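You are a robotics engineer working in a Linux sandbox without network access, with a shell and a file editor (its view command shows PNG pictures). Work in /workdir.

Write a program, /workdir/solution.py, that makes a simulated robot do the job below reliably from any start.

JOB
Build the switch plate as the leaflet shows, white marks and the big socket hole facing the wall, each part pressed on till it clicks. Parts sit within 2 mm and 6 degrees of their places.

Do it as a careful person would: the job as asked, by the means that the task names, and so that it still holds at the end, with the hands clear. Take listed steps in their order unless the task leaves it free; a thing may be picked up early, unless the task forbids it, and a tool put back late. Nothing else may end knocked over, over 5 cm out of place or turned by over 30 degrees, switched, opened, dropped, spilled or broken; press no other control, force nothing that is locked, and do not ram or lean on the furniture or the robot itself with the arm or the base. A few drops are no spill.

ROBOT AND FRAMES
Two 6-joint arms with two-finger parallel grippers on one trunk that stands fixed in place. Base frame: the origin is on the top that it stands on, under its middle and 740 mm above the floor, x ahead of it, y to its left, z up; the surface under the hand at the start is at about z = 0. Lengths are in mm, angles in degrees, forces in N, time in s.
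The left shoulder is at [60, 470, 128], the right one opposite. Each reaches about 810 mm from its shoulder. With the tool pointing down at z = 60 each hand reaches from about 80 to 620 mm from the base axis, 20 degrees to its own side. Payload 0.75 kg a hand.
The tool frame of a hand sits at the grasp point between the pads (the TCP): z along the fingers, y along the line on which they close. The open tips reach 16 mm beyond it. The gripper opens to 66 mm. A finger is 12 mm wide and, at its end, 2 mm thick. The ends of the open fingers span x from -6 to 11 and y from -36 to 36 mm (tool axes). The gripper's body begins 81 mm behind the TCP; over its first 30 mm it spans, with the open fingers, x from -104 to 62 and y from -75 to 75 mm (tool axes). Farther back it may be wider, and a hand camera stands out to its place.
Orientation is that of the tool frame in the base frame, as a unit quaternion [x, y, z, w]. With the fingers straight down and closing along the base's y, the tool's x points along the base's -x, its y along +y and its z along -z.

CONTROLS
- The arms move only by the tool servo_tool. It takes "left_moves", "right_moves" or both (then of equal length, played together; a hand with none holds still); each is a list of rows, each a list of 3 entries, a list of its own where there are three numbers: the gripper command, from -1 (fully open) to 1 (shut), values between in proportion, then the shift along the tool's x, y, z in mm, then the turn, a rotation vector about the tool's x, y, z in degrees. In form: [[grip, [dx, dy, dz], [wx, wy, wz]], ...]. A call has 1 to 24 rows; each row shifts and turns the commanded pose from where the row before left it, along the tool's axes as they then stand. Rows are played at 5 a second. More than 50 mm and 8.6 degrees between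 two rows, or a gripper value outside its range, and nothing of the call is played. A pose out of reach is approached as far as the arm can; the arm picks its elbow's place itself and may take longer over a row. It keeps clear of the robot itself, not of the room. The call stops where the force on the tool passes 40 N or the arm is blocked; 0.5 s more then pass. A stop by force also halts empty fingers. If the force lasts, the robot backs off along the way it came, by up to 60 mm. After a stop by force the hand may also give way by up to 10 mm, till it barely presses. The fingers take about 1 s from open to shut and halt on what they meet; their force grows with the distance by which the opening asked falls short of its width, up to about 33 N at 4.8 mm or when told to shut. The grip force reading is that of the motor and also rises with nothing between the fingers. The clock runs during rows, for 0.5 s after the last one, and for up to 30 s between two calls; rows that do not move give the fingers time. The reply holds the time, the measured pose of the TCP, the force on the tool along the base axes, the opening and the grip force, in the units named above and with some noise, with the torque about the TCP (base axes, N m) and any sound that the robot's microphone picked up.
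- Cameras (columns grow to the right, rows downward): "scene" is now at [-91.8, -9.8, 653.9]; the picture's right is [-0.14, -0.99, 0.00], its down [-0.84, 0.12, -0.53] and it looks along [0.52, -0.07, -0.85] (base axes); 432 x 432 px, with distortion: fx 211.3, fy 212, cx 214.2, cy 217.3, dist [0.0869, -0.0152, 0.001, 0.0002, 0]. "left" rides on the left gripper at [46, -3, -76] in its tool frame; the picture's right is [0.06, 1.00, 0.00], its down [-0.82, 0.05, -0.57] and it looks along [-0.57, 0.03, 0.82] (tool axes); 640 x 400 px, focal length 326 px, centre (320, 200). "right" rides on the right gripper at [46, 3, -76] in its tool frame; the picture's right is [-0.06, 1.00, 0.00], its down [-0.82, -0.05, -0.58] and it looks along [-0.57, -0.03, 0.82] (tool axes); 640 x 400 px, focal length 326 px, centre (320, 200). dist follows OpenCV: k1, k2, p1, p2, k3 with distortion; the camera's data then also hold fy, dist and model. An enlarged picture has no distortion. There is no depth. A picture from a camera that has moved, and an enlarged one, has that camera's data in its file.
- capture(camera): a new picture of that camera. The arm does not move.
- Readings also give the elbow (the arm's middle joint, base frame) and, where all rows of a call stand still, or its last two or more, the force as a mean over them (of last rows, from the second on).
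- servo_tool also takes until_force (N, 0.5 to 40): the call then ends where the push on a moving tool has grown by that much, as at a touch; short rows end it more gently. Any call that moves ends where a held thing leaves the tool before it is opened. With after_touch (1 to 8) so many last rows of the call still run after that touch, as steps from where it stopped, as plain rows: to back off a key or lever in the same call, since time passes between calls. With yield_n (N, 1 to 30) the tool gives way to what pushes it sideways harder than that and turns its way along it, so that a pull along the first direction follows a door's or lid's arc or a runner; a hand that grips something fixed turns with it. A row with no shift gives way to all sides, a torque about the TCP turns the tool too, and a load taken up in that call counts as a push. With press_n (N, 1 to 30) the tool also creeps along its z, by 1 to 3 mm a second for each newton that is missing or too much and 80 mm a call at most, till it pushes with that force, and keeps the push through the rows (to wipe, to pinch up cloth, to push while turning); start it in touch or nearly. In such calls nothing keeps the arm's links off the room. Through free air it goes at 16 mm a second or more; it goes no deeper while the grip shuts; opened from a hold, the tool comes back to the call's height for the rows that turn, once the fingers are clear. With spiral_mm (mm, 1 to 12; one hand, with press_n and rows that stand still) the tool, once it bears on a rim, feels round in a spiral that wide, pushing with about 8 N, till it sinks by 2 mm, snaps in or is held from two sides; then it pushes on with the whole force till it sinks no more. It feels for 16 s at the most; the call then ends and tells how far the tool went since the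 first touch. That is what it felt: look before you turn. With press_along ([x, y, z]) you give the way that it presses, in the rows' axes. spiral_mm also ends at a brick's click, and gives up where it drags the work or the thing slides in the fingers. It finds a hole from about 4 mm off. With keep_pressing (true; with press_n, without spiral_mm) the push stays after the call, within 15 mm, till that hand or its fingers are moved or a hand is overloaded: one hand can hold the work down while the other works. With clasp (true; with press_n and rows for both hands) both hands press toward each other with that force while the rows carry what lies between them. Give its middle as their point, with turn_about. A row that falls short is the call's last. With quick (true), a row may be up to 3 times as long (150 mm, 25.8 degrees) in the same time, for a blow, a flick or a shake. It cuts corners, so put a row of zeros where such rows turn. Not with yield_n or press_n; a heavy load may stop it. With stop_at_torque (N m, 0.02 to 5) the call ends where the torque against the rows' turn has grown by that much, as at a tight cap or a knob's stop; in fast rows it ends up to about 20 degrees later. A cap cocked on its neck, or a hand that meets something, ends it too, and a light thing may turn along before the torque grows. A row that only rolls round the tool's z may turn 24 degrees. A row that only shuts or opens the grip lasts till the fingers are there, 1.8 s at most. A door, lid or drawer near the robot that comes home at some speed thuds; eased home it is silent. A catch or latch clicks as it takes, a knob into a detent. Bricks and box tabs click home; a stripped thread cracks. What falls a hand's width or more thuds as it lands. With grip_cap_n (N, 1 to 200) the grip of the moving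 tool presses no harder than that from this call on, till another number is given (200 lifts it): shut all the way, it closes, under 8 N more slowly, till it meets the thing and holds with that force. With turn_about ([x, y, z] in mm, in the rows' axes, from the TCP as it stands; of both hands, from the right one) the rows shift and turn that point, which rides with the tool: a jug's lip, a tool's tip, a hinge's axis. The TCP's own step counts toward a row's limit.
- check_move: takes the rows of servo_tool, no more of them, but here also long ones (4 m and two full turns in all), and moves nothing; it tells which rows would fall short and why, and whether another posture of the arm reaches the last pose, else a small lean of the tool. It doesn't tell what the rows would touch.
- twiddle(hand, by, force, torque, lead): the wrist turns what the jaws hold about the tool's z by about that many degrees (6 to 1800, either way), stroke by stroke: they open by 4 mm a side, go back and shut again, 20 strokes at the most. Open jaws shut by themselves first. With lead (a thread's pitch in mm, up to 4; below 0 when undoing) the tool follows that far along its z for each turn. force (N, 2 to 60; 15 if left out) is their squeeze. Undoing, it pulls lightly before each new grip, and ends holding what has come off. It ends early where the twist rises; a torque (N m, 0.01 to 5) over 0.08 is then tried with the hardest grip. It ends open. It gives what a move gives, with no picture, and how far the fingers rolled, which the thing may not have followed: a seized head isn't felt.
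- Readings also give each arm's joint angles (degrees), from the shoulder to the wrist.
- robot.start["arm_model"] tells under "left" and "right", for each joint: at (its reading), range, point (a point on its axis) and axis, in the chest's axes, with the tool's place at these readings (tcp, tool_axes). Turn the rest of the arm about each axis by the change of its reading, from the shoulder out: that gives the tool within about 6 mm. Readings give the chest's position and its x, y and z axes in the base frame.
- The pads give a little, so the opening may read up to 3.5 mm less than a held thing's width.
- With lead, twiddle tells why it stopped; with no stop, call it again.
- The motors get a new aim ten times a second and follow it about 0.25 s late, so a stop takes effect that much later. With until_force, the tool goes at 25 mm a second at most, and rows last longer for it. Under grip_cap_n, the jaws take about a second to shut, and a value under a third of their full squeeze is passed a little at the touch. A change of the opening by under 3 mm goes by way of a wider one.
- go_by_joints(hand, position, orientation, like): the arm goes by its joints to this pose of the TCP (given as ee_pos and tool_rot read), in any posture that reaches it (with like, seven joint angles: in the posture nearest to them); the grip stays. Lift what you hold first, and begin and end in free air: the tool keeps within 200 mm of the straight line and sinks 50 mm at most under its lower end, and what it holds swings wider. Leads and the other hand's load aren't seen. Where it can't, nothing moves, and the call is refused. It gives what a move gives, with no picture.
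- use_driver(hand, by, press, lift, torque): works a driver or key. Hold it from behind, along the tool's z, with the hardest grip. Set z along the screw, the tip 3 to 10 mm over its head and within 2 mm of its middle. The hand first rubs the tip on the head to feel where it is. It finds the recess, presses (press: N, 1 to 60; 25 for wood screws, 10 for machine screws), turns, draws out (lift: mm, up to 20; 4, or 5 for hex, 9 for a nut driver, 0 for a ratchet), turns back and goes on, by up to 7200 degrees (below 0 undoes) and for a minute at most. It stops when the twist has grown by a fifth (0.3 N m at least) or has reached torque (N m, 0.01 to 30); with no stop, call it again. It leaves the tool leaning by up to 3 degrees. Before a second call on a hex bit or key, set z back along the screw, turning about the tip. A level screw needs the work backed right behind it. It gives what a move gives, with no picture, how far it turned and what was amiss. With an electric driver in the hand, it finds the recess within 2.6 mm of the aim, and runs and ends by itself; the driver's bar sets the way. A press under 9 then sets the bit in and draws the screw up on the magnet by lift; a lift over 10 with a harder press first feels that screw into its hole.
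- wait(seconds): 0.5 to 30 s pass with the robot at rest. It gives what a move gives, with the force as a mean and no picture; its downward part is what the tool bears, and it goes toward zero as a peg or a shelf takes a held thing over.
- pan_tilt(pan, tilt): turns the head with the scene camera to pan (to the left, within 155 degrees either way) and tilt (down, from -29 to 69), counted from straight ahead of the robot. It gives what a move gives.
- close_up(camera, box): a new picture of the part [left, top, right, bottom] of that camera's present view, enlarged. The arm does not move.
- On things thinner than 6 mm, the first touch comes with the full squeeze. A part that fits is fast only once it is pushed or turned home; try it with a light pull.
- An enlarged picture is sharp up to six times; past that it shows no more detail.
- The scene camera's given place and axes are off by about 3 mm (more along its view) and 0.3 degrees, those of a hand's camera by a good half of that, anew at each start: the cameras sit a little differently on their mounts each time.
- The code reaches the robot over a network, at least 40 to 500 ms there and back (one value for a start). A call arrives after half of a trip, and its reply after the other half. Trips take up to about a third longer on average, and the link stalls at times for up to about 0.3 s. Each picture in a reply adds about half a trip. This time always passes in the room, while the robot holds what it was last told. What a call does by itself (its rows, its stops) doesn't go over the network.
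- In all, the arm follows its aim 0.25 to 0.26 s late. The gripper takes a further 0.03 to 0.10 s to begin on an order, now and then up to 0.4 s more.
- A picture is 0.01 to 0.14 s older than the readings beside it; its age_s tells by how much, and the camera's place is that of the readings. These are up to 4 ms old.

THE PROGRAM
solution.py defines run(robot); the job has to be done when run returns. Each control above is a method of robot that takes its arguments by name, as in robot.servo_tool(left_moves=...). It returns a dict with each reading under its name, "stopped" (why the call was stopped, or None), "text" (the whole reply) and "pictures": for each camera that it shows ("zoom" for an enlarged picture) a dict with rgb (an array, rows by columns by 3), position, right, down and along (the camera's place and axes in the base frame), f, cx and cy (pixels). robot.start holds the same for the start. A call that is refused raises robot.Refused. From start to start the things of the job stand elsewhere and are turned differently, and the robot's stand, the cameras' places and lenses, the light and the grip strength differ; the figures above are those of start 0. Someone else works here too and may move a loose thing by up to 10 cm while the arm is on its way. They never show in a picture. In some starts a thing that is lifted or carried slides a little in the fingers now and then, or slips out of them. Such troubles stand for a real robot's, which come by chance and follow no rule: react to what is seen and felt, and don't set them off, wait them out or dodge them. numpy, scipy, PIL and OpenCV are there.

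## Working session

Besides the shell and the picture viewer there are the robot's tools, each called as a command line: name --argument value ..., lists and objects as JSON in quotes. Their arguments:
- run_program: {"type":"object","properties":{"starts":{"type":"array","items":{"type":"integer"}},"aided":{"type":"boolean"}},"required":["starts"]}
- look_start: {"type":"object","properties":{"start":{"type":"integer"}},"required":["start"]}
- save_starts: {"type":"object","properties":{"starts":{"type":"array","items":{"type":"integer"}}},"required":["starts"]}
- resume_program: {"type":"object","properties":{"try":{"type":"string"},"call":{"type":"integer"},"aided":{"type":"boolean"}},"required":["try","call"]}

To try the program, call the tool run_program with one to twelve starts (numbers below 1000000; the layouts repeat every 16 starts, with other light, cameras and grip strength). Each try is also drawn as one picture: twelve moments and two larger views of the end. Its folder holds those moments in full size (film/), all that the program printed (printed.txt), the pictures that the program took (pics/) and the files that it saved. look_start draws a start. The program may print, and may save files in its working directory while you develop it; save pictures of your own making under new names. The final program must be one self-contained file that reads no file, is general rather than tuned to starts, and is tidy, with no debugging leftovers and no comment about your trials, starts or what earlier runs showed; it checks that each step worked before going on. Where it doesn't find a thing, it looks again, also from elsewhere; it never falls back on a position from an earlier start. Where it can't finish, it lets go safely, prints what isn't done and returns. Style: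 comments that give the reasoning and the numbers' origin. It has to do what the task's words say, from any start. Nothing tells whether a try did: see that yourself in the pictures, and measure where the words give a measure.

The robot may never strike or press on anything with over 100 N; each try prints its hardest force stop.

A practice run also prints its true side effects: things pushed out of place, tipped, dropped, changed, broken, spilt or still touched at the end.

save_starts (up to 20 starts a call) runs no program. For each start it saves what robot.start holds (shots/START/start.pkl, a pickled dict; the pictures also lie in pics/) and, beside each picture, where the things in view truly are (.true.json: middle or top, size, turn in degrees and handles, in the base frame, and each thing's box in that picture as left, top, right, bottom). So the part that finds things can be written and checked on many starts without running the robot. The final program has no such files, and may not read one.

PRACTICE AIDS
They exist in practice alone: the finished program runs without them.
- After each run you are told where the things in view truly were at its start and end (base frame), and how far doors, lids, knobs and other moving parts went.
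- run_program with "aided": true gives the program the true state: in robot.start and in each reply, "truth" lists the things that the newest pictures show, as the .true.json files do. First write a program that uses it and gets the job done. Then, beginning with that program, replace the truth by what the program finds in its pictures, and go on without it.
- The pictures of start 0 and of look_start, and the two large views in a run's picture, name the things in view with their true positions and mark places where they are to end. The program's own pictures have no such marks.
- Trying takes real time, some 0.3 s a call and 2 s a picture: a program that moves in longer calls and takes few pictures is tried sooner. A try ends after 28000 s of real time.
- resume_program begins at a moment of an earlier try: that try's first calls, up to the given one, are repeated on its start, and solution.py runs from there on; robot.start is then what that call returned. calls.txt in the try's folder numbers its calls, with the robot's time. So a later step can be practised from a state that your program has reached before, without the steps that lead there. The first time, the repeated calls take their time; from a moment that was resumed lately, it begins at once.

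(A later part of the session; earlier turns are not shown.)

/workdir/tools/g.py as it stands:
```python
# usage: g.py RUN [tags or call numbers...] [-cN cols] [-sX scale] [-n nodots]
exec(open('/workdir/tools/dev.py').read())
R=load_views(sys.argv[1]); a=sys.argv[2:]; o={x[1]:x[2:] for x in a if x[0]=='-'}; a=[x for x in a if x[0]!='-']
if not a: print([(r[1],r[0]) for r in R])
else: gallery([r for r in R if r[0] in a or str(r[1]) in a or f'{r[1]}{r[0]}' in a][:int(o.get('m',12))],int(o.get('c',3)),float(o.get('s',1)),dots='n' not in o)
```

```bash
cd /workdir && cat src/20_shape.py src/25_things.py
```

```text
# ---------------------------------------------------------------- edge models

class Shape:
    """Points along the edges of a rigid thing, and the convex solids that may hide them.

    Each point has the edge's direction, the normals of the two faces that meet there, the way
    'out' across the edge, the radius that the edge is rounded by, a sign (+1: brighter outside,
    -1: darker outside, 0: either) and whether it shows only as an outline.
    """

    def __init__(self, step):
        self.step = step
        self.rows = np.zeros((0, 18))
        self.solids = []
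        self.bulk = []      # boxes (low, high) that the thing fills
        self.white = None   # points on its mark
        self.turns = (0,)   # the turns about z that leave its outline as it is
        self.alike = (0,)   # and those that make no difference at all

    def edge(self, a, b, n1, n2, out, sign=0, radius=0.0, outline=False, count=None):
        a, b = np.asarray(a, float), np.asarray(b, float)
        count = count or max(2, int(np.linalg.norm(b - a) / self.step))
        at = a + (b - a) * ((np.arange(count) + 0.75) / (count + 0.5))[:, None]
        rest = np.concatenate([unit(b - a), n1, n2, unit(out), [radius, sign, outline]])
        self.rows = np.vstack([self.rows, np.hstack([at, np.tile(rest, (count, 1))])])

    def block(self, low, high, T=np.eye(4)):
        """A box that only hides things."""
        self.solids.append(Box(low, high, T).solid())

    def box(self, low, high, radius=0.0, sign=0, T=np.eye(4), only=None):
        """A box with rounded edges that shows by its outline."""
        self.block(low, high, T)
        ends = np.array([np.add(low, radius), np.subtract(high, radius)], float)
        for k, (si, sj) in itertools.product(range(3), itertools.product((0, 1), repeat=2)):
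            i, j = (k + 1) % 3, (k + 2) % 3
            line = ends.copy()
            line[:, i], line[:, j] = ends[si, i], ends[sj, j]
            n1, n2 = T[:3, i] * (2 * si - 1), T[:3, j] * (2 * sj - 1)
            if only is None or only(n1 + n2):
                self.edge(*apply(T, line), n1, n2, n1 + n2, sign, radius, True)

    def polygon(self, points, sign=0, T=np.eye(4), count=None):
        """A flat figure in the xy plane of T, seen from +z; points run anticlockwise."""
        points = apply(T, np.column_stack([points, np.zeros(len(points))]))
        for a, b in zip(points, np.roll(points, -1, axis=0)):
            self.edge(a, b, T[:3, 2], T[:3, 2], np.cross(b - a, T[:3, 2]), sign, count=count)

    def rectangle(self, x0, x1, y0, y1, sign=0, T=np.eye(4), count=None):
        self.polygon([(x0, y0), (x1, y0), (x1, y1), (x0, y1)], sign, T, count)

    def circle(self, x, y, radius, sign=0, T=np.eye(4), sides=12):
        angle = np.arange(sides) * 2 * np.pi / sides
        outer = radius / np.cos(np.pi / sides)
        self.polygon(np.column_stack([x + outer * np.cos(angle), y + outer * np.sin(angle)]),
                     sign, T, 1)

    def turned(self, profile, sign=0, sides=48):
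        """A convex solid of revolution about z; profile lists (radius, z) from the foot up."""
        angle = np.arange(sides) * 2 * np.pi / sides
        radial = np.column_stack([np.cos(angle), np.sin(angle), np.zeros(sides)])
        up = np.array([0.0, 0.0, 1.0])
        bands = list(zip(profile, profile[1:]))
        faces = [unit(radial * (z1 - z0) + up * (r0 - r1)) for (r0, z0), (r1, z1) in bands]
        rings = [np.tile(-up, (sides, 1))] + faces + [np.tile(up, (sides, 1))]
        planes = [[0, 0, -1, -profile[0][1]], [0, 0, 1, profile[-1][1]]]
        for s in range(sides):
            along = 0.1 * np.cross(up, radial[s])
            for (r, z), below, above in zip(profile, rings, rings[1:]):
                at = radial[s] * r + up * z
                self.edge(at - along, at + along, below[s], above[s], below[s] + above[s],
                          sign, outline=True, count=1)
            between = unit(radial[s] + radial[s - 1])
            for ((r0, z0), (r1, z1)), face in zip(bands, faces):
                planes.append([*face[s], face[s] @ (radial[s] * r0 + up * z0)])
                if z1 - z0 > 4:
                    self.edge(between * r0 + up * z0, between * r1 + up * z1, face[s],
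                              face[s - 1], between, sign, outline=True)
        self.solids.append(np.array(planes, float))

    def add(self, other, T):
        """Joins another shape on, at pose T."""
        rows = other.rows.copy()
        rows[:, :15] = (rows[:, :15].reshape(-1, 3) @ T[:3, :3].T).reshape(-1, 15)
        rows[:, :3] += T[:3, 3]
        self.rows = np.vstack([self.rows, rows])
        self.solids += other.solids_at(T)

    def solids_at(self, T, margin=0.0):
        out = []
        for planes in self.solids:
            normals = planes[:, :3] @ T[:3, :3].T
            out.append(np.column_stack([normals, planes[:, 3] + normals @ T[:3, 3] + margin]))
        return out


def hidden(eye, points, solids):
    """Which points lie behind one of the convex solids (rows: normal, offset), seen from eye."""
    out = np.zeros(len(points), bool)
    for planes in solids:
        rate = (points - eye) @ planes[:, :3].T
        rate = np.where(np.abs(rate) < 1e-9, 1e-9, rate)
        reach = (planes[:, 3] - planes[:, :3] @ eye) / rate
        enter = np.where(rate < 0, reach, 0).max(axis=1)
        leave = np.where(rate > 0, reach, 1).min(axis=1)
        out |= enter < np.minimum(leave, 1)
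    return out


class Edges:
    """The edge points of a shape at pose T that a view shows."""

    def __init__(self, view, shape, T, blockers=()):
        rows = shape.rows
        eye = apply(inv(T), view.T[:3, 3])
        sight = unit(eye - rows[:, :3])
        faces = [np.sum(sight * rows[:, k:k + 3], axis=1) for k in (6, 9)]
        shown = np.where(rows[:, 17] > 0, faces[0] * faces[1] < 0, np.maximum(*faces) > 0.15)
        rows, sight = rows[shown], sight[shown]
        across = unit(np.cross(rows[:, 3:6], sight))
        across *= np.sign(np.sum(across * rows[:, 12:15], axis=1))[:, None]
        points = rows[:, :3] + across * rows[:, 15:16]
        world = apply(T, points)
        keep = view.inside(view.project(world), 3) & (apply(inv(view.T), world)[:, 2] > 20)
        keep[keep] = ~hidden(eye, points[keep] + across[keep] * (0.45 * rows[keep, 15:16]),
                             shape.solids_at(np.eye(4), -0.08))
        keep[keep] = ~hidden(view.T[:3, 3], world[keep], blockers)
        self.view, self.points, self.sign = view, points[keep], rows[keep, 16]
        self.pixels = view.project(world[keep])
        self.scale = view.f / apply(inv(view.T), world[keep])[:, 2]  # pixels per mm
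        self.tangent = unit(view.project(apply(T, self.points + 0.1 * rows[keep, 3:6])) - self.pixels)
        outward = view.project(apply(T, self.points + 0.1 * across[keep])) - self.pixels
        self.normal = self.tangent[:, ::-1] * [1, -1]
        self.normal *= np.sign(np.sum(self.normal * outward, axis=1))[:, None]

    def search(self, reach):
        """Finds for each point the three strongest steps in brightness within reach mm."""
        span = np.maximum(reach * self.scale, 3.0)
        half = int(np.clip(np.ceil(np.median(span) / 0.7), 5, 30))
        offsets = np.arange(-half - 2, half + 3) * (span / half)[:, None]
        sideways = np.linspace(-1, 1, 5) * np.clip(0.8 * self.scale, 1.5, 6)[:, None]
        grid = (self.pixels[:, None, None] + offsets[:, :, None, None] * self.normal[:, None, None]
                + sideways[:, None, :, None] * self.tangent[:, None, None])
        profile = self.view.sample(self.view.rgb, grid).mean(axis=2, dtype=np.float32)
        slope = cv2.GaussianBlur(profile[:, 2:] - profile[:, :-2], (5, 1), 0.8)
        steepness = np.sqrt(np.mean(slope ** 2, axis=2))
        steepness[slope.mean(axis=2) * self.sign[:, None] < 0] = 0
        left, mid, right = steepness[:, :-2], steepness[:, 1:-1], steepness[:, 2:]
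        contrast = mid / (profile[:, 2:-2].mean(axis=2) + 25)
        peaks = np.where((mid > left) & (mid >= right) & (contrast > 0.035), contrast, 0)
        fine = 0.5 * (left - right) / np.minimum(left - 2 * mid + right, -1e-6)
        where = offsets[:, 2:-2] + np.clip(fine, -0.5, 0.5) * (span / half)[:, None]
        best = np.argsort(-peaks, axis=1)[:, :3]
        self.found = np.take_along_axis(where, best, 1)
        self.strength = np.take_along_axis(peaks, best, 1)

    def misfit(self, T, tolerance):
        """Each point's distance in mm to its likeliest step, and the weight it deserves."""
        moved = np.sum((self.view.project(apply(T, self.points)) - self.pixels) * self.normal, 1)
        off = (self.found - moved[:, None]) / self.scale[:, None]
        width = np.maximum(tolerance, 0.6 / self.scale)[:, None]
        weight = np.minimum(self.strength / 0.12, 1) / (1 + (off / width) ** 2) ** 2
        weight *= np.sqrt(self.strength / np.maximum(self.strength[:, :1], 1e-6))
        pick = np.arange(len(off)), weight.argmax(axis=1)
        return off[pick], weight[pick]

    def jacobian(self, T):
        """How the points move across their edges (mm) with a shift and turn in T's own axes."""
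        M = inv(self.view.T) @ T
        at = apply(M, self.points)
        push = np.column_stack([self.normal, -np.sum(self.normal * at[:, :2], 1) / at[:, 2]])
        push = push @ M[:3, :3]
        return np.hstack([push, np.radians(np.cross(self.points, push))])


class Fit:
    """The pose at which a shape's edges lie on the edges in one or more views.

    spread says how far the guess may be off along and about its own axes; reaches are the
    search distances of the rounds. share is the part of the visible edge points that matched.
    """

    def __init__(self, views, shape, guess, spread, reaches, blockers=(), start=None):
        T = guess if start is None else start
        stiff = np.diag(1.0 / np.square(spread))
        self.T, self.share, self.count, self.info = T, 0.0, 0, stiff
        for reach in reaches:
            sets = [e for e in (Edges(v, shape, T, blockers) for v in views) if len(e.points) > 3]
            if not sets:
                return
            for edges in sets:
                edges.search(reach)
            for tolerance in reach * np.array([0.8, 0.5, 0.35, 0.25, 0.2]):
                off, weight = map(np.concatenate, zip(*(e.misfit(T, tolerance) for e in sets)))
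                J = np.vstack([e.jacobian(T) for e in sets])
                # Neighbouring points share their errors, so each counts for less than its pixel.
                noise = np.concatenate([0.15 + 0.6 / e.scale for e in sets]) + 0.5 * tolerance
                JW = J.T * (weight / noise ** 2)
                drift = inv(guess) @ T
                self.info = JW @ J + stiff
                step = np.linalg.solve(
                    self.info, JW @ off - stiff @ np.concatenate([drift[:3, 3], turn_of(drift)]))
                T = T @ pose(step[:3], step[3:])
        off, weight = map(np.concatenate, zip(*(e.misfit(T, 0.3) for e in sets)))
        near = np.concatenate([np.maximum(0.35, 1.0 / e.scale) for e in sets])
        matched = (np.abs(off) < near) & (weight > 0)
        self.T, self.share, self.count = T, matched.mean(), int(matched.sum())

    def merit(self):
        """The share, but less where only a few points were in sight."""
        return self.share * self.count / (self.count + 20)


def sweep(view, shape, poses, reach, slack, blockers=()):
    """Slides a shape's edges across the picture, by up to reach mm from each of the poses.

    Gives (score, pose, swing) for each, best first. The score is the share of edge points that have
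    a step of their direction within about slack mm; swing is the turn about the camera that takes
    the pose to where it scores that.
    """
    scale = view.f / np.median([apply(inv(view.T), T[:3, 3])[2] for T in poses])
    shrink = min(1.0, 1.5 / (slack * scale))
    span = int(reach * scale * shrink) + 1
    small = cv2.resize(view.log, None, fx=shrink, fy=shrink, interpolation=cv2.INTER_AREA)
    right, down = (cv2.Scharr(small, -1, *axis) / 16 for axis in ((1, 0), (0, 1)))
    step = np.mean(right ** 2 + down ** 2, axis=2) + 1e-9
    maps = []
    for angle in np.arange(16) * np.pi / 8:
        slope = right * float(np.cos(angle)) + down * float(np.sin(angle))
        aligned = (np.mean(slope ** 2, axis=2) / step) ** 5 * (slope.mean(axis=2) > 0)
        maps.append(aligned * np.clip((np.sqrt(step) - 0.03) / 0.12, 0, 1))
    maps += [np.maximum(maps[k], maps[k - 8]) for k in range(16)]
    maps = np.array([np.pad(cv2.blur(cv2.dilate(m, np.ones((3, 3))), (3, 3)), span + 2) for m in maps])
    windows = np.lib.stride_tricks.sliding_window_view(maps, (2 * span + 1,) * 2, axis=(1, 2))
    results, eye = [], pose(view.T[:3, 3])
    for T in poses:
        edges = Edges(view, shape, T, blockers)
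        if len(edges.points) < 12:
            continue
        angle = np.arctan2(edges.normal[:, 1], edges.normal[:, 0]) + np.pi * (edges.sign < 0)
        layer = np.round(angle * 8 / np.pi).astype(int) % 16 + 16 * (edges.sign == 0)
        column, row = ((edges.pixels + 0.5) * shrink).astype(int).T + 2
        scores = windows[layer, row, column].mean(axis=0)
        best = np.array(np.unravel_index(scores.argmax(), scores.shape))
        middle = edges.pixels.mean(axis=0)
        before, after = unit(view.rays([middle, middle + (best[::-1] - span) / shrink]))
        swing = eye @ pose(turn=np.degrees(np.cross(before, after))) @ inv(eye)
        results.append((scores.max(), T, swing))
    return sorted(results, key=lambda result: -result[0])


def slid(view, T, swing):
    """Pose T moved at its own height to where the swing takes it in the picture."""
    out = T.copy()
    out[:3, 3] = view.on_level(view.project(apply(swing, T[:3, 3])), T[2, 3])
    return out


# ---------------------------------------------------------------- the things of the job
# All sizes were measured by fitting these models to enlarged pictures. The frame's axes: origin in
# the middle of its top, x along it to the robot's right, y to the wall. A part's axes: origin in
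# the middle of its foot, y toward its white mark (or big hole), z up.

PITCH = 22.5          # width of one slot with its divider
FRAME_TOP = 46.0      # height of the frame's top over the table
BODY = 23.8           # a module's grey body, which goes into the slot, ends at this height
HEAD = 35.0           # and its dark head, which stays out, at this one
RINGS = ((0, 10.45, 4.75), (9.5, -8.85, 3.8), (-9.5, -8.85, 3.8))  # socket holes: x, y, radius
FRAME_BULK = [((-116, -36, -33), (116, 36, 0)), ((-150, -65, -FRAME_TOP), (150, 65, -33))]


def frame_shape(coarse=False):
    shape = Shape(12 if coarse else 4)
    board = pose((0, 0, -33))
    shape.rectangle(-115.9, 115.9, -35.85, 35.85)
    shape.rectangle(-89, 89, -19.65, 19.65, 1)
    shape.polygon([(-13.2, -60.9), (13.2, -60.9), (0, -41.2)], 0, board, 6)
    shape.block((-115.9, -35.85, -33), (115.9, 35.85, -0.3))
    if coarse:
        shape.rectangle(-150, 150, -65, 65, 0, board)
        return shape
    for k, side in itertools.product((-2, -1, 0, 2, 3), (-1, 1)):
        x = k * PITCH + side * 1.17
        shape.edge((x, -18.5, 0), (x, 18.5, 0), (0, 0, 1), (0, 0, 1), (side, 0, 0), -1, count=14)
    for side in (-1, 1):
        shape.circle(side * 104.4, 0, 2.7, 1)
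    return shape


def module_shape(form):
    shape = Shape(2)
    half = 10.95 if form == "switch" else 22.2
    shape.box((-half, -22.2, BODY), (half, 22.2, HEAD - 0.1), 0.8)
    shape.box((1.4 - half, -18.85, 0), (half - 1.4, 18.85, BODY + 2), 0.7)
    shape.bulk = [((-half, -22.2, BODY), (half, 22.2, HEAD)),
                  ((1.4 - half, -18.85, 0), (half - 1.4, 18.85, BODY))]
    shape.turns = range(0, 360, 90)
    top = pose((0, 0, HEAD + 0.1))
    if form == "switch":
        rocker = pose((0, 0, 36.85), (1.4, 0, 0))
        shape.box((-9.67, -20.25, -4), (9.67, 20.25, 0), 0.7, 0, rocker)
        shape.rectangle(-6.17, 6.17, 11.85, 16.6, -1, rocker @ pose((0, 0, 0.15)), 8)
        shape.white, shape.turns = apply(rocker, corners((-4, 13.2, 0), (4, 15, 0))), (0, 180)
    elif form == "socket":
        shape.rectangle(-20.1, 20.1, -20.1, 20.1, -1, top, 12)
        for x, y, radius in RINGS:
            shape.circle(x, y, radius, -1, top)
            shape.circle(x, y, radius - 0.8, 1, top)
        shape.white = np.array([apply(flat_pose(x, y, HEAD, angle), (radius - 0.4, 0, 0))
                                for x, y, radius in RINGS for angle in range(0, 360, 30)])
    else:
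        shape.rectangle(-19.75, -13.4, 15.4, 20.7, -1, top, 6)
        shape.turned([(3.05, HEAD), (3.05, 43.8), (1.5, 45.4)], -1, 24)
        shape.bulk.append(((-3, -3, HEAD), (3, 3, 46)))
        shape.white = corners((-18, 16.8, HEAD), (-15, 19, HEAD))
    return shape


def knob_shape():
    shape = Shape(1.5)
    shape.turned([(14.2, 0), (14.2, 1.5)])
    shape.turned([(13.2, 0.5), (13.2, 14.4), (11.95, 16)])
    shape.circle(0, 0, 11.95, 0, pose((0, 0, 16.05)), 24)
    shape.rectangle(-1.3, 1.3, 1.8, 12, -1, pose((0, 0, 16.1)), 8)
    shape.bulk = [((-13, -13, 0), (13, 13, 16))]
    shape.white = np.array([(x, y, 16) for x in (-0.9, 0, 0.9) for y in range(4, 12)])
    shape.turns = range(0, 360, 3)
    return shape


def cover_shape():
    shape = Shape(3)
    shape.box((-122.5, -42, 0), (122.5, 42, 8.8), 2)
    shape.solids.clear()  # the window lets the view through; the four rims hide things instead
    for side in (-1, 1):
        T = pose(turn=(0, 0, 90 - 90 * side))
        shape.block((90.6, -39, 0), (119.5, 39, 8.8), T)
        shape.block((-119.5, 23, 0), (119.5, 39, 8.8), T)
        for z, way in ((0, -1), (8.8, 1)):
            shape.edge((side * 90.6, -22, z), (side * 90.6, 22, z), (-side, 0, 0), (0, 0, way),
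                       (-side, 0, way), way < 0, count=20)
            shape.edge((-90, side * 23, z), (90, side * 23, z), (0, -side, 0), (0, 0, way),
                       (0, -side, way), way < 0, count=40)
    shape.bulk = [((-122.5, 23, 0), (122.5, 42, 9)), ((-122.5, -42, 0), (122.5, -23, 9)),
                  ((90.6, -42, 0), (122.5, 42, 9)), ((-122.5, -42, 0), (-90.6, 42, 9))]
    shape.alike = (0, 180)
    return shape


def leaflet_shape():
    """An A3 sheet that leans back by 27 degrees; the origin is the middle of its foot."""
    shape = Shape(12)
    shape.rectangle(-210, 210, 0, 297, -1, LEAFLET_LEAN)
    return shape


LEAFLET_LEAN = pose(turn=(63, 0, 0))
FRAME = frame_shape()
SHAPES = {"socket": module_shape("socket"), "switch": module_shape("switch"),
          "regulator": module_shape("regulator"), "knob": knob_shape(), "cover": cover_shape()}


class Thing:
    """A part, at the pose at which it was last seen. The name's last word is its form."""

    def __init__(self, name, T):
        self.name, self.form, self.T = name, name.split()[-1], T
        self.shape = SHAPES[self.form]

    def boxes(self, T=None):
        return [Box(*ends, self.T if T is None else T) for ends in self.shape.bulk]

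    def outline(self, margin=0.0, T=None):
        return np.vstack([box.corners(margin) for box in self.boxes(T)])

    def middle(self):
        return self.outline().mean(axis=0)

    def lying(self, turn):
        """The pose in which it lies on the table, at the origin, after that turn."""
        points = self.outline(T=pose(turn=turn))
        return pose((*-points.mean(axis=0)[:2], -points[:, 2].min()), turn)


def face_mark(view, shape, T):
    """Of the turns that fit a part's outline alike, the one that puts its mark on white."""
    poses = [T @ pose(turn=(0, 0, turn)) for turn in shape.turns]
    pixels = np.array([view.project(apply(P, shape.white)) for P in poses])
    return poses[view.sample(view.log, pixels).mean(axis=(1, 2)).argmax()]


# The fingers in the tool's axes: their ends lie at z = 16 and reach from x = -0.6 to 9.3.
TIP = np.array([4.3, 0.0, 16.0])
OPEN = 66.0


def finger_shape(width):
    """The fingers as their hand's camera sees them; they widen toward the palm."""
    shape = Shape(1.5)
    facing = (0.4, 0, -1)
    for side in (-1, 1):
        def at(x, y, back):
            return x, side * (width / 2 + y), TIP[2] - back

        shape.edge(at(-0.6, 0, 0), at(9.3, 0, 0), facing, facing, (0, -side, 0), 1, count=16)
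        shape.edge(at(-0.6, 0, 0), at(-16.3, 4.3, 45), facing, facing, (-1, 0, 0), 1)
        shape.edge(at(9.5, 2.1, 1), at(15.3, 14.9, 30), facing, facing, (1, 0, 0), 1)
        faces = [((0, 0, 1), at(0, 0, 0)), ((0, 0, -1), at(0, 0, 85)), ((0, -side, 0), at(0, 0, 0)),
                 ((1, 0, 0.2), at(9.3, 0, 0)), ((-1, 0, 0.25), at(-0.6, 0, 0)),
                 ((0, side, 0.44), at(0, 1.7, 0))]
        shape.solids.append(np.array([[*unit(n), unit(n) @ point] for n, point in faces]))
    return shape


def finger_points(width):
    return np.array([(x, side * (width / 2 + y), TIP[2] - back)
                     for back in (0, 8, 16, 30, 50, 70) for side in (-1, 1)
                     for x in (-0.6 - 0.3 * back, TIP[0], 9.3 + 0.2 * back)
                     for y in (0, 2 + 0.44 * back)])
```

```bash
cd /workdir && grep -n "survey\|TROUBLE\|== " runs/022_start127/trace.txt | tail -20 | cut -c1-260; ls runs/022_start127; python3 tools/g.py 022_start127 | tail -5 | cut -c1-600
```

```text
377:[519] survey [('black switch', 480.0, 134.0), ('knob', 243.0, 160.0), ('cover', 459.0, -168.0)] [[641.0, -591.0], [458.0, -104.0], [459.0, -184.0]]
378:[519] == relay black switch left [ 160.    0.    0.   -0.   -0. -100.] 0
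393:[548] survey [('knob', 243.0, 160.0), ('cover', 459.0, -168.0), ('black switch', 162.0, -2.0)] [[641.0, -591.0], [458.0, -104.0], [459.0, -184.0]]
394:[548] == black switch 0
468:[636] survey [('knob', 243.0, 160.0), ('cover', 459.0, -168.0)] [[641.0, -591.0], [458.0, -104.0], [459.0, -184.0]]
469:[636] == relay knob left [ 160.   50.    0.   -0.   -0. -100.] 0
487:[668] survey [('cover', 459.0, -168.0), ('knob', 162.0, 48.0)] [[641.0, -591.0], [458.0, -104.0], [459.0, -184.0]]
488:[668] == knob 0
551:[748] survey [('cover', 459.0, -168.0)] [[641.0, -591.0], [458.0, -104.0], [459.0, -184.0]]
552:[748] TROUBLE no hand can get at the cover
553:[751] survey [('cover', 459.0, -168.0)] [[641.0, -591.0], [458.0, -104.0], [459.0, -184.0]]
554:[751] TROUBLE no hand can get at the cover
555:[754] survey [('cover', 459.0, -168.0)] [[641.0, -591.0], [458.0, -104.0], [459.0, -184.0]]
556:[754] TROUBLE no hand can get at the cover
557:[757] survey [('cover', 459.0, -168.0)] [[641.0, -591.0], [458.0, -104.0], [459.0, -184.0]]
558:[757] TROUBLE no hand can get at the cover
559:[760] survey [('cover', 459.0, -168.0)] [[641.0, -591.0], [458.0, -104.0], [459.0, -184.0]]
560:[760] TROUBLE no hand can get at the cover
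561:[763] survey [('cover', 459.0, -168.0)] [[641.0, -591.0], [458.0, -104.0], [459.0, -184.0]]
562:[763] TROUBLE no hand can get at the cover
calls.txt
film
film.png
pics
printed.txt
solution.py
trace.txt
views.pkl
[(22, 'cal'), (27, 'cal'), (32, 'cal'), (37, 'cal'), (42, 'cal'), (51, 'cal'), (56, 'cal'), (62, 'cal'), (68, 'cal'), (74, 'cal'), (80, 'sight'), (82, 'sight'), (90, 'hold'), (94, 'hold'), (107, 'sight'), (110, 'sight'), (116, 'hold'), (119, 'hold'), (120, 'seat'), (135, 'hold'), (136, 'seat'), (150, 'hold'), (156, 'seat'), (157, 'inspect'), (183, 'sight'), (186, 'sight'), (193, 'hold'), (197, 'hold'), (198, 'seat'), (216, 'hold'), (217, 'seat'), (233, 'hold'), (239, 'seat'), (240, 'inspect'), (271, 'sight'), (273, 'sight'), (280, 'hold'), (283, 'hold'), (284, 'seat'), (304, 'hold'), (305, 'se
```

```bash
cd /workdir && cat tools/dev.py | head -60; cat tools/fake.py; cat tools/t_scene.py; cat tools/sub.py; cat tools/s.sh tools/t.sh
```

```text
import glob,pickle,json,sys
for _f in sorted(glob.glob('/workdir/src/[0-9]*.py')): exec(compile(open(_f).read(),_f,'exec'))
np.set_printoptions(precision=2,suppress=True,linewidth=170)
def draw(view,items,scale=1,gamma=0.6,blockers=()):
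    im=(255*(view.rgb[...,::-1]/255.)**gamma).astype(np.uint8)
    im=cv2.resize(im,None,fx=scale,fy=scale,interpolation=cv2.INTER_CUBIC)
    for it in items:
        sh,T=it[:2]
        e=Edges(view,sh,T,it[2] if len(it)>2 else blockers)
        if len(e.points)<2: continue
        e.search(1.0); off,w=e.misfit(T,0.3); ok=(abs(off)<np.maximum(.35,1/e.scale))&(w>0)
        for p,o in zip(e.pixels,ok):
            cv2.circle(im,tuple(int(round(x*16)) for x in (p+.5)*scale-.5),16,(0,255,0) if o else (0,0,255),-1,cv2.LINE_AA,4)
    return im
def sheet(ims,cols=2,name='out/a.png'):
    h=max(i.shape[0] for i in ims);w=max(i.shape[1] for i in ims)
    ims=[cv2.copyMakeBorder(i,0,h-i.shape[0],0,w-i.shape[1],0) for i in ims]
    while len(ims)%cols: ims.append(ims[0]*0)
    cv2.imwrite('/workdir/'+name,np.vstack([np.hstack(ims[i:i+cols]) for i in range(0,len(ims),cols)]))
def show(T): return np.concatenate([T[:3,3],turn_of(T)]).round(2)
def pnp(view,obj,px):
    K=np.array([[view.f,0,view.centre[0]],[0,view.f,view.centre[1]],[0,0,1]])
    ok,r,t=cv2.solvePnP(np.array(obj,float),np.array(px,float),K,None,flags=cv2.SOLVEPNP_SQPNP)
    return view.T@pose(t.ravel(),np.degrees(r.ravel()))
def bundle(make,params,free,groups,reaches=(1.5,1,0.7,0.5),blk=lambda v:()):
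    """groups: list of [views,T]; refine params"""
    for reach in reaches:
      for g in groups: g[1]=Fit(g[0],make(**params),g[1],[50]*3+[20]*3,[reach,reach],blk(g[0][0])).T
      for rep in range(2):
        sh=make(**params); n=len(free); Js=[];rs=[]
        alt=[make(**{**params,k:params[k]+1e-4}) for k in free]
        for gi,(views,T) in enumerate(groups):
            for v in views:
                e=Edges(v,sh,T,blk(v))
                if len(e.points)<4: continue
                e.search(reach); off,w=e.misfit(T,reach*.5); J=np.zeros((len(off),n+6*len(groups)))
                J[:,n+6*gi:n+6*gi+6]=e.jacobian(T)
                for k,a in enumerate(alt):
                    e2=Edges(v,a,T,blk(v))
                    if len(e2.points)==len(e.points): J[:,k]=np.sum((e2.pixels-e.pixels)*e.normal,1)/e.scale/1e-4
                sw=np.sqrt(w)/(0.05+0.3/e.scale); Js.append(J*sw[:,None]); rs.append(off*sw)
        J=np.vstack(Js);r=np.concatenate(rs); H=J.T@J+np.eye(J.shape[1])*1e-2; d=np.linalg.solve(H,J.T@r)
        for k,x in zip(free,d): params[k]+=x
        for gi,g in enumerate(groups): g[1]=g[1]@pose(d[n+6*gi:n+6*gi+3],d[n+6*gi+3:n+6*gi+6])
    sd=np.sqrt(np.diag(np.linalg.inv(H)))
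    print(' '.join(f'{k}={params[k]:.2f}({s:.2f})' for k,s in zip(free,sd)),'rms',r.std().round(2))
    return params
def tool_of(r,hand):
    T=np.eye(4);T[:3,:3]=Rotation.from_quat(r[hand+'_tool_rot']).as_matrix();T[:3,3]=r[hand+'_ee_pos'];return T
def fing0(w):
    s=Shape(3)
    for sg in (-1,1):
        P=np.array([[0,0,1,16],[0,0,-1,70],[0,-sg,0,-w/2],[1,0,.22,9.5+.22*16],[-1,0,.2,.5+.2*16],[0,sg,.35,w/2+1.5+.35*16]],float)
        s.solids.append(P/np.linalg.norm(P[:,:3],axis=1)[:,None])
    return s
def plot(series,w=640,h=200):
    im=np.full((h,w,3),255,np.uint8); lo=min(min(s) for s in series);hi=max(max(s) for s in series)
    for s,c in zip(series,((255,0,0),(0,0,255),(0,150,0),(0,0,0))):
        P=np.column_stack([np.linspace(5,w-5,len(s)),h-5-(np.array(s)-lo)/(hi-lo)*(h-10)]).astype(np.int32)
        cv2.polylines(im,[P],False,c,1,cv2.LINE_AA)
class Fake:
    """scene camera replay from tiles"""
    def __init__(self,s):
        self.log=pickle.load(open(f'/workdir/runs/{12+s//8:03d}_start{32+s}/log.pkl','rb')); self.start=pickle.load(open(f'/workdir/shots/{s}/start.pkl','rb'))
        self.truth=json.load(open(f'/workdir/shots/{s}/pics/000_scene.true.json'))['things']; self.n=0
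    def pan_tilt(self,**k): return {}
    def capture(self,camera): return {'pictures':{'scene':self.log[0][1]}}
    def render(self,f,c,size):
        b=View(self.log[0][1]); out=None
        for v in [b]+[View(p) for _,p in self.log[1:]]:
            s=f/v.f; M=np.array([[s,0,c[0]-s*v.centre[0]],[0,s,c[1]-s*v.centre[1]]])
            src=v.rgb if s>.8 else cv2.GaussianBlur(v.rgb,(0,0),.4/s)
            im=cv2.warpAffine(src,M,size,flags=cv2.INTER_CUBIC,borderMode=cv2.BORDER_REPLICATE); m=cv2.warpAffine(np.ones(v.rgb.shape[:2],np.uint8),M,size,flags=cv2.INTER_NEAREST)>0
            if out is None: out=im
            else: out[m]=im[m]
        return out
    def close_up(self,camera,box):
        self.n+=1; b=View(self.log[0][1]); box=np.array(box,float); z=432/(box[2]-box[0])
        xy=cv2.undistortPoints(((box[:2]+box[2:])/2-.5)[None,None],b.lens,b.dist)[0,0]; f=b.f*z; c=215.5-f*xy
        p=dict(self.log[1][1]); p.update(f=f,cx=c[0]+.5,cy=c[1]+.5,rgb=self.render(f,c,(432,432)))
        return {'pictures':{'zoom':p}}
exec(open('/workdir/tools/dev.py').read()); exec(open('/workdir/tools/fake.py').read())
import time
class A:
    def __init__(s,y): s.y=y
    def boxes(s,m): return [Box((-50,s.y-100,210),(440,s.y+100,600))]
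ims=[]
for s in range(16):
    r=Fake(s); r.wait=lambda **k:0; t0=time.time(); DEBUG=[]
    sc=Scene(r); sc.find_fixtures(); sc.survey([A(470),A(-470)])
    out=[]
    for t in r.truth:
        c=[x for x in sc.loose if x.name in t['name'] and 'rest' not in t['name']]
        if 'bin' in t['name']: out.append('bin'+str((sc.fixtures[-1].T[:2,3]-t['centre'][:2]).round().astype(int).tolist()))
        if not any(k in t['name'] for k in ('module','knob','cover plate')): continue
        if not c: out.append('MISSING '+t['name']); continue
        x=min(c,key=lambda x:np.linalg.norm(x.T[:2,3]-t['centre'][:2])); d=np.linalg.norm(x.T[:2,3]-t['centre'][:2]); a=wrap(yaw_of(x.T)-t['yaw'],180 if x.form=='cover' else 360)
        out.append(f"{x.name[:3]} {d:.0f}/{a:.0f}"+(f" t{tilt_of(x.T):.0f}/{t['tilt']} z{x.T[2,3]+4.5-t['centre'][2]:.0f}" if x.form=='cover' else ''))
    print(s,r.n,round(time.time()-t0,1),len(sc.loose),*out,[b.T[:2,3].round().tolist() for b in sc.strange])
    print('    ',[(max(d,key=lambda k:k[1])[0],*[int(100*x) for x in sorted({f:max(v for g,v in d if g==f) for f,_ in d}.values())[::-1][:2]]) for sp,d in DEBUG if d])
    im=sc.view.rgb[...,::-1].copy(); px=np.argwhere(np.ones((432,432)))[:,::-1]; m=np.ones((432,432),np.uint8); o=sc.outside(px,sc.boxes(),0); m[o[:,1],o[:,0]]=0
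    im=cv2.resize(im,None,fx=2,fy=2); cv2.drawContours(im,cv2.findContours(cv2.resize(m,None,fx=2,fy=2),cv2.RETR_LIST,1)[0],-1,(0,255,0),1); ims.append(im[170:720])
sheet([ims[i] for i in (0,8,9,13)])
def sub(f,a,b):
    import glob
    f=glob.glob(f'/workdir/src/{f}*')[0]
    s=open(f).read(); assert s.count(a)==1,(f,s.count(a),a); open(f,'w').write(s.replace(a,b))
def between(f,a,b,new):
    import glob
    f=glob.glob(f'/workdir/src/{f}*')[0]
    s=open(f).read(); i=s.index(a); j=s.index(b,i) if b else len(s); open(f,'w').write(s[:i]+new+s[j:])
# summary of runs: s.sh 018
for d in /workdir/runs/$1*; do echo "## $(basename $d)"; grep -E "TROUBLE|CAUGHT|== relay|DONE.*False|>>" $d/trace.txt | grep -v "None \['heard: snap'\]" | grep -v "None ..stops so far[^,]*, the hardest at [0-9]* N..$" | head -25 | cut -c1-${2:-170}; done
# t.sh RUN from to [exclude-regex]
awk -v a=$2 -v b=$3 -F'[][]' '$2+0>=a && $2+0<=b' /workdir/runs/$1/trace.txt | grep -vE "${4:-zzzz}" | cut -c1-200
```

```bash
cd /workdir && ls runs/022_start127/pics | tail -8; ls runs/022_start127/pics | head -30 | tr '\n' ' '; grep -n "survey" runs/022_start127/trace.txt | head -3 | cut -c1-400
```

```text
806_scene.json
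806_scene.png
809_scene.json
809_scene.png
812_scene.json
812_scene.png
815_scene.json
815_scene.png
000_left.json 000_left.png 000_right.json 000_right.png 000_scene.json 000_scene.png 011_scene.json 011_scene.png 012_zoom.json 012_zoom.png 013_scene.json 013_scene.png 014_zoom.json 014_zoom.png 015_zoom.json 015_zoom.png 016_zoom.json 016_zoom.png 017_zoom.json 017_zoom.png 018_zoom.json 018_zoom.png 019_zoom.json 019_zoom.png 024_left.json 024_left.png 026_zoom.json 026_zoom.png 030_left.json 030_left.png 25:[77] survey [('cover', 459.0, -168.0), ('socket', 362.0, 145.0), ('regulator', 419.0, -400.0), ('blue switch', 153.0, -115.0), ('black switch', 480.0, 134.0), ('black switch', 193.0, -211.0), ('knob', 243.0, 160.0), ('red switch', 237.0, -76.0)] [[641.0, -591.0]]
39:[104] survey [('cover', 459.0, -168.0), ('regulator', 419.0, -400.0), ('blue switch', 153.0, -115.0), ('black switch', 480.0, 134.0), ('black switch', 193.0, -211.0), ('knob', 243.0, 160.0), ('red switch', 237.0, -76.0), ('socket', 164.0, 21.0)] [[641.0, -591.0]]
99:[179] survey [('cover', 459.0, -168.0), ('regulator', 419.0, -400.0), ('blue switch', 153.0, -115.0), ('black switch', 480.0, 134.0), ('black switch', 193.0, -211.0), ('knob', 243.0, 160.0), ('red switch', 237.0, -76.0)] [[641.0, -591.0]]
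```

```bash
cd /workdir && python3 -c "
import cv2,numpy as np
a=cv2.imread('runs/022_start127/pics/815_scene.png'); b=cv2.imread('runs/022_start127/pics/013_scene.png')
c=cv2.imread('runs/022_start127/pics/014_zoom.png')
f=lambda x: cv2.resize(x[140:300,150:310],None,fx=4,fy=4,interpolation=cv2.INTER_CUBIC)
cv2.imwrite('out/a.png',np.hstack([f(b),f(a),cv2.resize(c,(640,640))]))
"; grep -n "survey" runs/022_start127/trace.txt | cut -c1-20,20-400 | sed 's/.*survey//' | awk '{print substr($0,length($0)-80)}' | head -12; grep -i cover runs/022_start127/printed.txt | tail -3
```

```text
 -211.0), ('knob', 243.0, 160.0), ('red switch', 237.0, -76.0)] [[641.0, -591.0]]
 160.0), ('red switch', 237.0, -76.0), ('socket', 164.0, 21.0)] [[641.0, -591.0]]
 -211.0), ('knob', 243.0, 160.0), ('red switch', 237.0, -76.0)] [[641.0, -591.0]]
nob', 243.0, 160.0), ('cover', 459.0, -168.0)] [[641.0, -591.0], [458.0, -104.0]]
nob', 243.0, 160.0), ('cover', 459.0, -168.0)] [[641.0, -591.0], [458.0, -104.0]]
0), ('cover', 459.0, -168.0)] [[641.0, -591.0], [458.0, -104.0], [459.0, -184.0]]
0), ('cover', 459.0, -168.0)] [[641.0, -591.0], [458.0, -104.0], [459.0, -184.0]]
'black switch', 162.0, -2.0)] [[641.0, -591.0], [458.0, -104.0], [459.0, -184.0]]
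0), ('cover', 459.0, -168.0)] [[641.0, -591.0], [458.0, -104.0], [459.0, -184.0]]
68.0), ('knob', 162.0, 48.0)] [[641.0, -591.0], [458.0, -104.0], [459.0, -184.0]]
 [('cover', 459.0, -168.0)] [[641.0, -591.0], [458.0, -104.0], [459.0, -184.0]]
 [('cover', 459.0, -168.0)] [[641.0, -591.0], [458.0, -104.0], [459.0, -184.0]]
Setback: no hand can get at the cover
Setback: no hand can get at the cover
Not built in: cover
```

View /workdir/out/a.png

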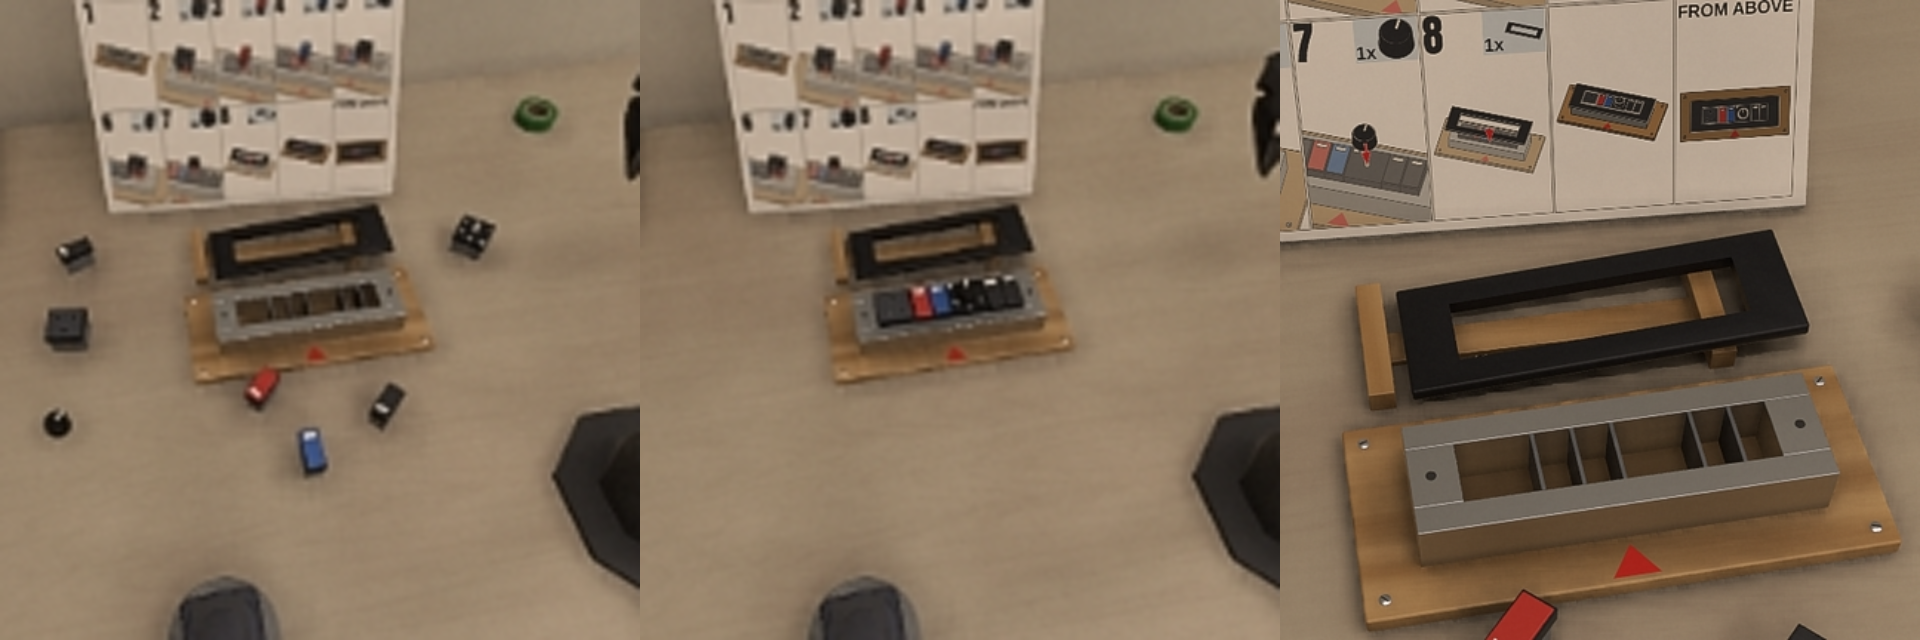

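```bash
cd /workdir && n=$(grep "== cover" runs/022_start125/trace.txt | head -1 | sed 's/\[\([0-9]*\)\].*/\1/'); sh tools/t.sh 022_start125 $n $((n+110)) "settle" | cut -c1-150 | head -90
```

```text
[764] survey [('cover', 186.0, 125.0)] [[712.0, -543.0], [534.0, -234.0]]
[764] == cover 10
[768] sight cover [0.96] 195 [ 1.06 -0.65  0.14  0.21  0.72  0.13] [186.78 124.     0.31] 0.44
[776] sight cover [0.97] 154 [ 0.06  0.21  0.03  0.05 -0.09 -0.07] [186.84 124.21   0.35] 0.35
[785] at grip [-0.49  0.27 -0.14 -0.21 -0.1  -0.19]
[786] shut 18.0 [-0.67 -0.02  0.11 -0.16 -0.09 -0.17] 32.9
[788] hold cover 0.94 18.0 [-0.07  0.05  0.06  0.1  -0.11 -0.24] tip [ 5.77 32.48  2.24]
[791] hold cover 0.99 18.0 [ 0.5  -0.06 -0.03  0.05  0.06 -0.02] tip [ 5.26 32.55  2.25]
[792] seat 0.9 205 [ 0.56  0.29 -0.8  -0.09 -0.1   0.06]
[792] REL [ 0.62  1.47 47.9   0.08 -0.76  0.23]
[793]   sink [ 0.44  0.27 34.96  0.23 -0.24  0.05] 0.4 2.4
[794]   sink [-0.38 -0.37 35.35 -0.    0.04  0.14] 0.55 0.53
[795]   sink [-0.38 -0.05 34.93  0.01 -0.03 -0.24] 0.7 3.11
[796]   sink [-0.68 -0.51 33.57 -0.26  0.02 -0.22] 0.69 0.8
[797]   sink [-0.21 -0.28 32.8  -0.14 -0.03 -0.13] 0.72 3.07
[798]   sink [ 0.09 -0.37 31.3  -0.17 -0.08 -0.18] 0.85 3.61
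[799]   sink [ 2.28 -0.93 28.36 -0.48 -0.75  0.02] 0.71 -1.25
[800]   sink [ 1.63 -0.15 28.32 -0.3  -0.6  -0.01] 0.86 0.67
[801]   sink [ 1.28 -0.66 24.65 -0.68 -0.8  -0.01] 0.55 -0.92
[802]   sink [ 0.73 -0.09 24.3  -0.5  -0.65 -0.04] 0.73 2.59
[803]   sink [ 0.75  0.1  22.42 -0.59 -0.73 -0.07] 0.69 2.39
[804]   sink [ 0.2   0.77 21.18 -0.44 -0.61 -0.12] 0.78 3.98
[805]   sink [ 0.15  0.8  18.47 -0.41 -0.62 -0.07] 0.81 3.54
[806]   sink [ 0.43  0.72 15.56 -0.41 -0.64 -0.14] 0.89 3.32
[807] hold cover 0.93 18.0 [ 0.49 -0.03 -0.   -0.04  0.11  0.06] tip [ 4.8  32.57  2.28]
[808] seat 0.89 142 [ 0.62  0.34 -0.04  0.05 -0.15  0.16]
[808] REL [ 0.86  0.68 14.8  -0.6  -0.48 -0.19]
[808]   sink [ 0.86  0.68 14.8  -0.6  -0.48 -0.19] 0.4 3.32
[809]   sink [ 0.56  1.03 14.06 -0.45 -0.31  0.23] 0.36 2.73
[810]   sink [ 0.76  1.02 13.73 -0.44 -0.4   0.18] 0.34 1.64
[811]   sink [ 0.66  0.91 13.44 -0.46 -0.41  0.19] 0.31 0.63
[812]   sink [-0.62  2.05 12.68 -0.2  -0.18 -0.25] 0.28 3.13
[813]   sink [-0.51  1.83 11.74 -0.18 -0.29 -0.09] 0.37 1.81
[814] hold cover 0.93 18.0 [ 0.13 -0.02  0.01  0.01  0.01  0.  ] tip [ 4.67 32.59  2.27]
[814] ENGAGED [-0.38  1.81 11.76 -0.17 -0.28 -0.09]
[820] seat 0.88 279 [ 1.25  0.4   1.03  0.15 -0.26  0.22]
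[821] inspect cover 0.75 [ 0.99  1.27  2.5   5.49  0.08 -0.86]
[831]   press 6 10.85 [-0.34  0.58 10.92  0.25  0.09 -0.06] [-0.2  3.3 11.4]
[832]   press 9 10.92 [-0.46  0.37 11.01  0.2   0.14 -0.07] [-2.8  0.8 11. ]
[833]   press 12 10.83 [-0.54  0.17 10.92  0.22  0.11  0.03] [ 1.1  2.8 15.3]
[834]   press 15 10.72 [-0.65  0.07 10.81  0.2   0.14  0.03] [ 3.9  6.9 21.1]
[835]   press 18 10.47 [-0.56  0.18 10.61  0.24  0.21  0.08] [ 1.7  4.9 21.4]
[836]   press 21 10.47 [-0.66 -0.02 10.62  0.27  0.22  0.05] [ 9.1 12.8 29.3]
[837]   press 21 10.46 [-0.76 -0.12 10.62  0.25  0.24  0.15] [ 9.   12.08 29.8 ]
[838]   press 21 10.46 [-0.85 -0.22 10.62  0.27  0.23  0.15] [ 7.94 11.52 29.72]
[838] PRESSED cover 10.46 21 29.72 0
[840] TROUBLE the cover doesn't go home
[845] survey [] [[712.0, -543.0]]
[850] survey [] []
[860] survey [('knob', 749.0, -562.0)] [[-62.0, 236.0], [691.0, -546.0], [507.0, -236.0]]
[868] survey [] [[540.0, -233.0]]
```

```bash
cd /workdir && for r in runs/021* runs/022*; do echo $r; grep -A3 "ENGAGED" $r/trace.txt | grep -B3 "inspect cover" | grep -v seat | cut -c1-130; grep "PRESSED cover" $r/trace.txt; done 2>/dev/null | head -70
```

```text
runs/021_start105
runs/021_start106
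--
[921] ENGAGED [ 0.24 -0.34 11.93 -0.28 -0.19  0.11]
[928] inspect cover 0.99 [-1.41 -0.77  0.71  0.21 -0.43 -0.12]
[941] PRESSED cover 0.35 12 16.3 1
runs/021_start107
runs/021_start109
runs/021_start110
--
[810] ENGAGED [ 0.4   0.   12.4  -0.35 -0.21 -0.13]
[817] inspect cover 0.99 [-1.88  0.44  1.5   0.17 -0.27 -0.16]
[826] PRESSED cover 0.63 9 10.1 1
runs/021_start111
runs/022_start113
--
[806] ENGAGED [-0.16  0.15 10.56 -0.59 -0.48 -0.02]
[813] inspect cover 1.0 [-0.56 -0.2   1.32 -0.12 -0.01  0.2 ]
[824] PRESSED cover -0.06 12 9.1 1
runs/022_start114
--
[826] ENGAGED [ 0.13  1.16 11.9   0.15  0.02 -0.21]
[833] inspect cover 1.0 [-1.   -0.04  1.93 -0.36 -0.42 -0.51]
[846] PRESSED cover 1.11 12 16.2 1
runs/022_start121
--
[719] ENGAGED [-0.82  0.55 10.43  0.07 -0.01 -0.05]
[726] inspect cover 0.98 [-0.84 -0.01  1.08 -0.26 -0.2  -0.34]
[739] PRESSED cover 0.83 9 11.1 1
runs/022_start123
--
[773] ENGAGED [-0.66  1.04 11.6   0.01 -0.07 -0.12]
[780] inspect cover 1.0 [-0.68 -0.13  1.48 -0.15 -0.04 -0.1 ]
[793] PRESSED cover 0.17 12 13.3 1
runs/022_start125
--
[814] ENGAGED [-0.38  1.81 11.76 -0.17 -0.28 -0.09]
[821] inspect cover 0.75 [ 0.99  1.27  2.5   5.49  0.08 -0.86]
[838] PRESSED cover 10.46 21 29.72 0
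runs/022_start127
```

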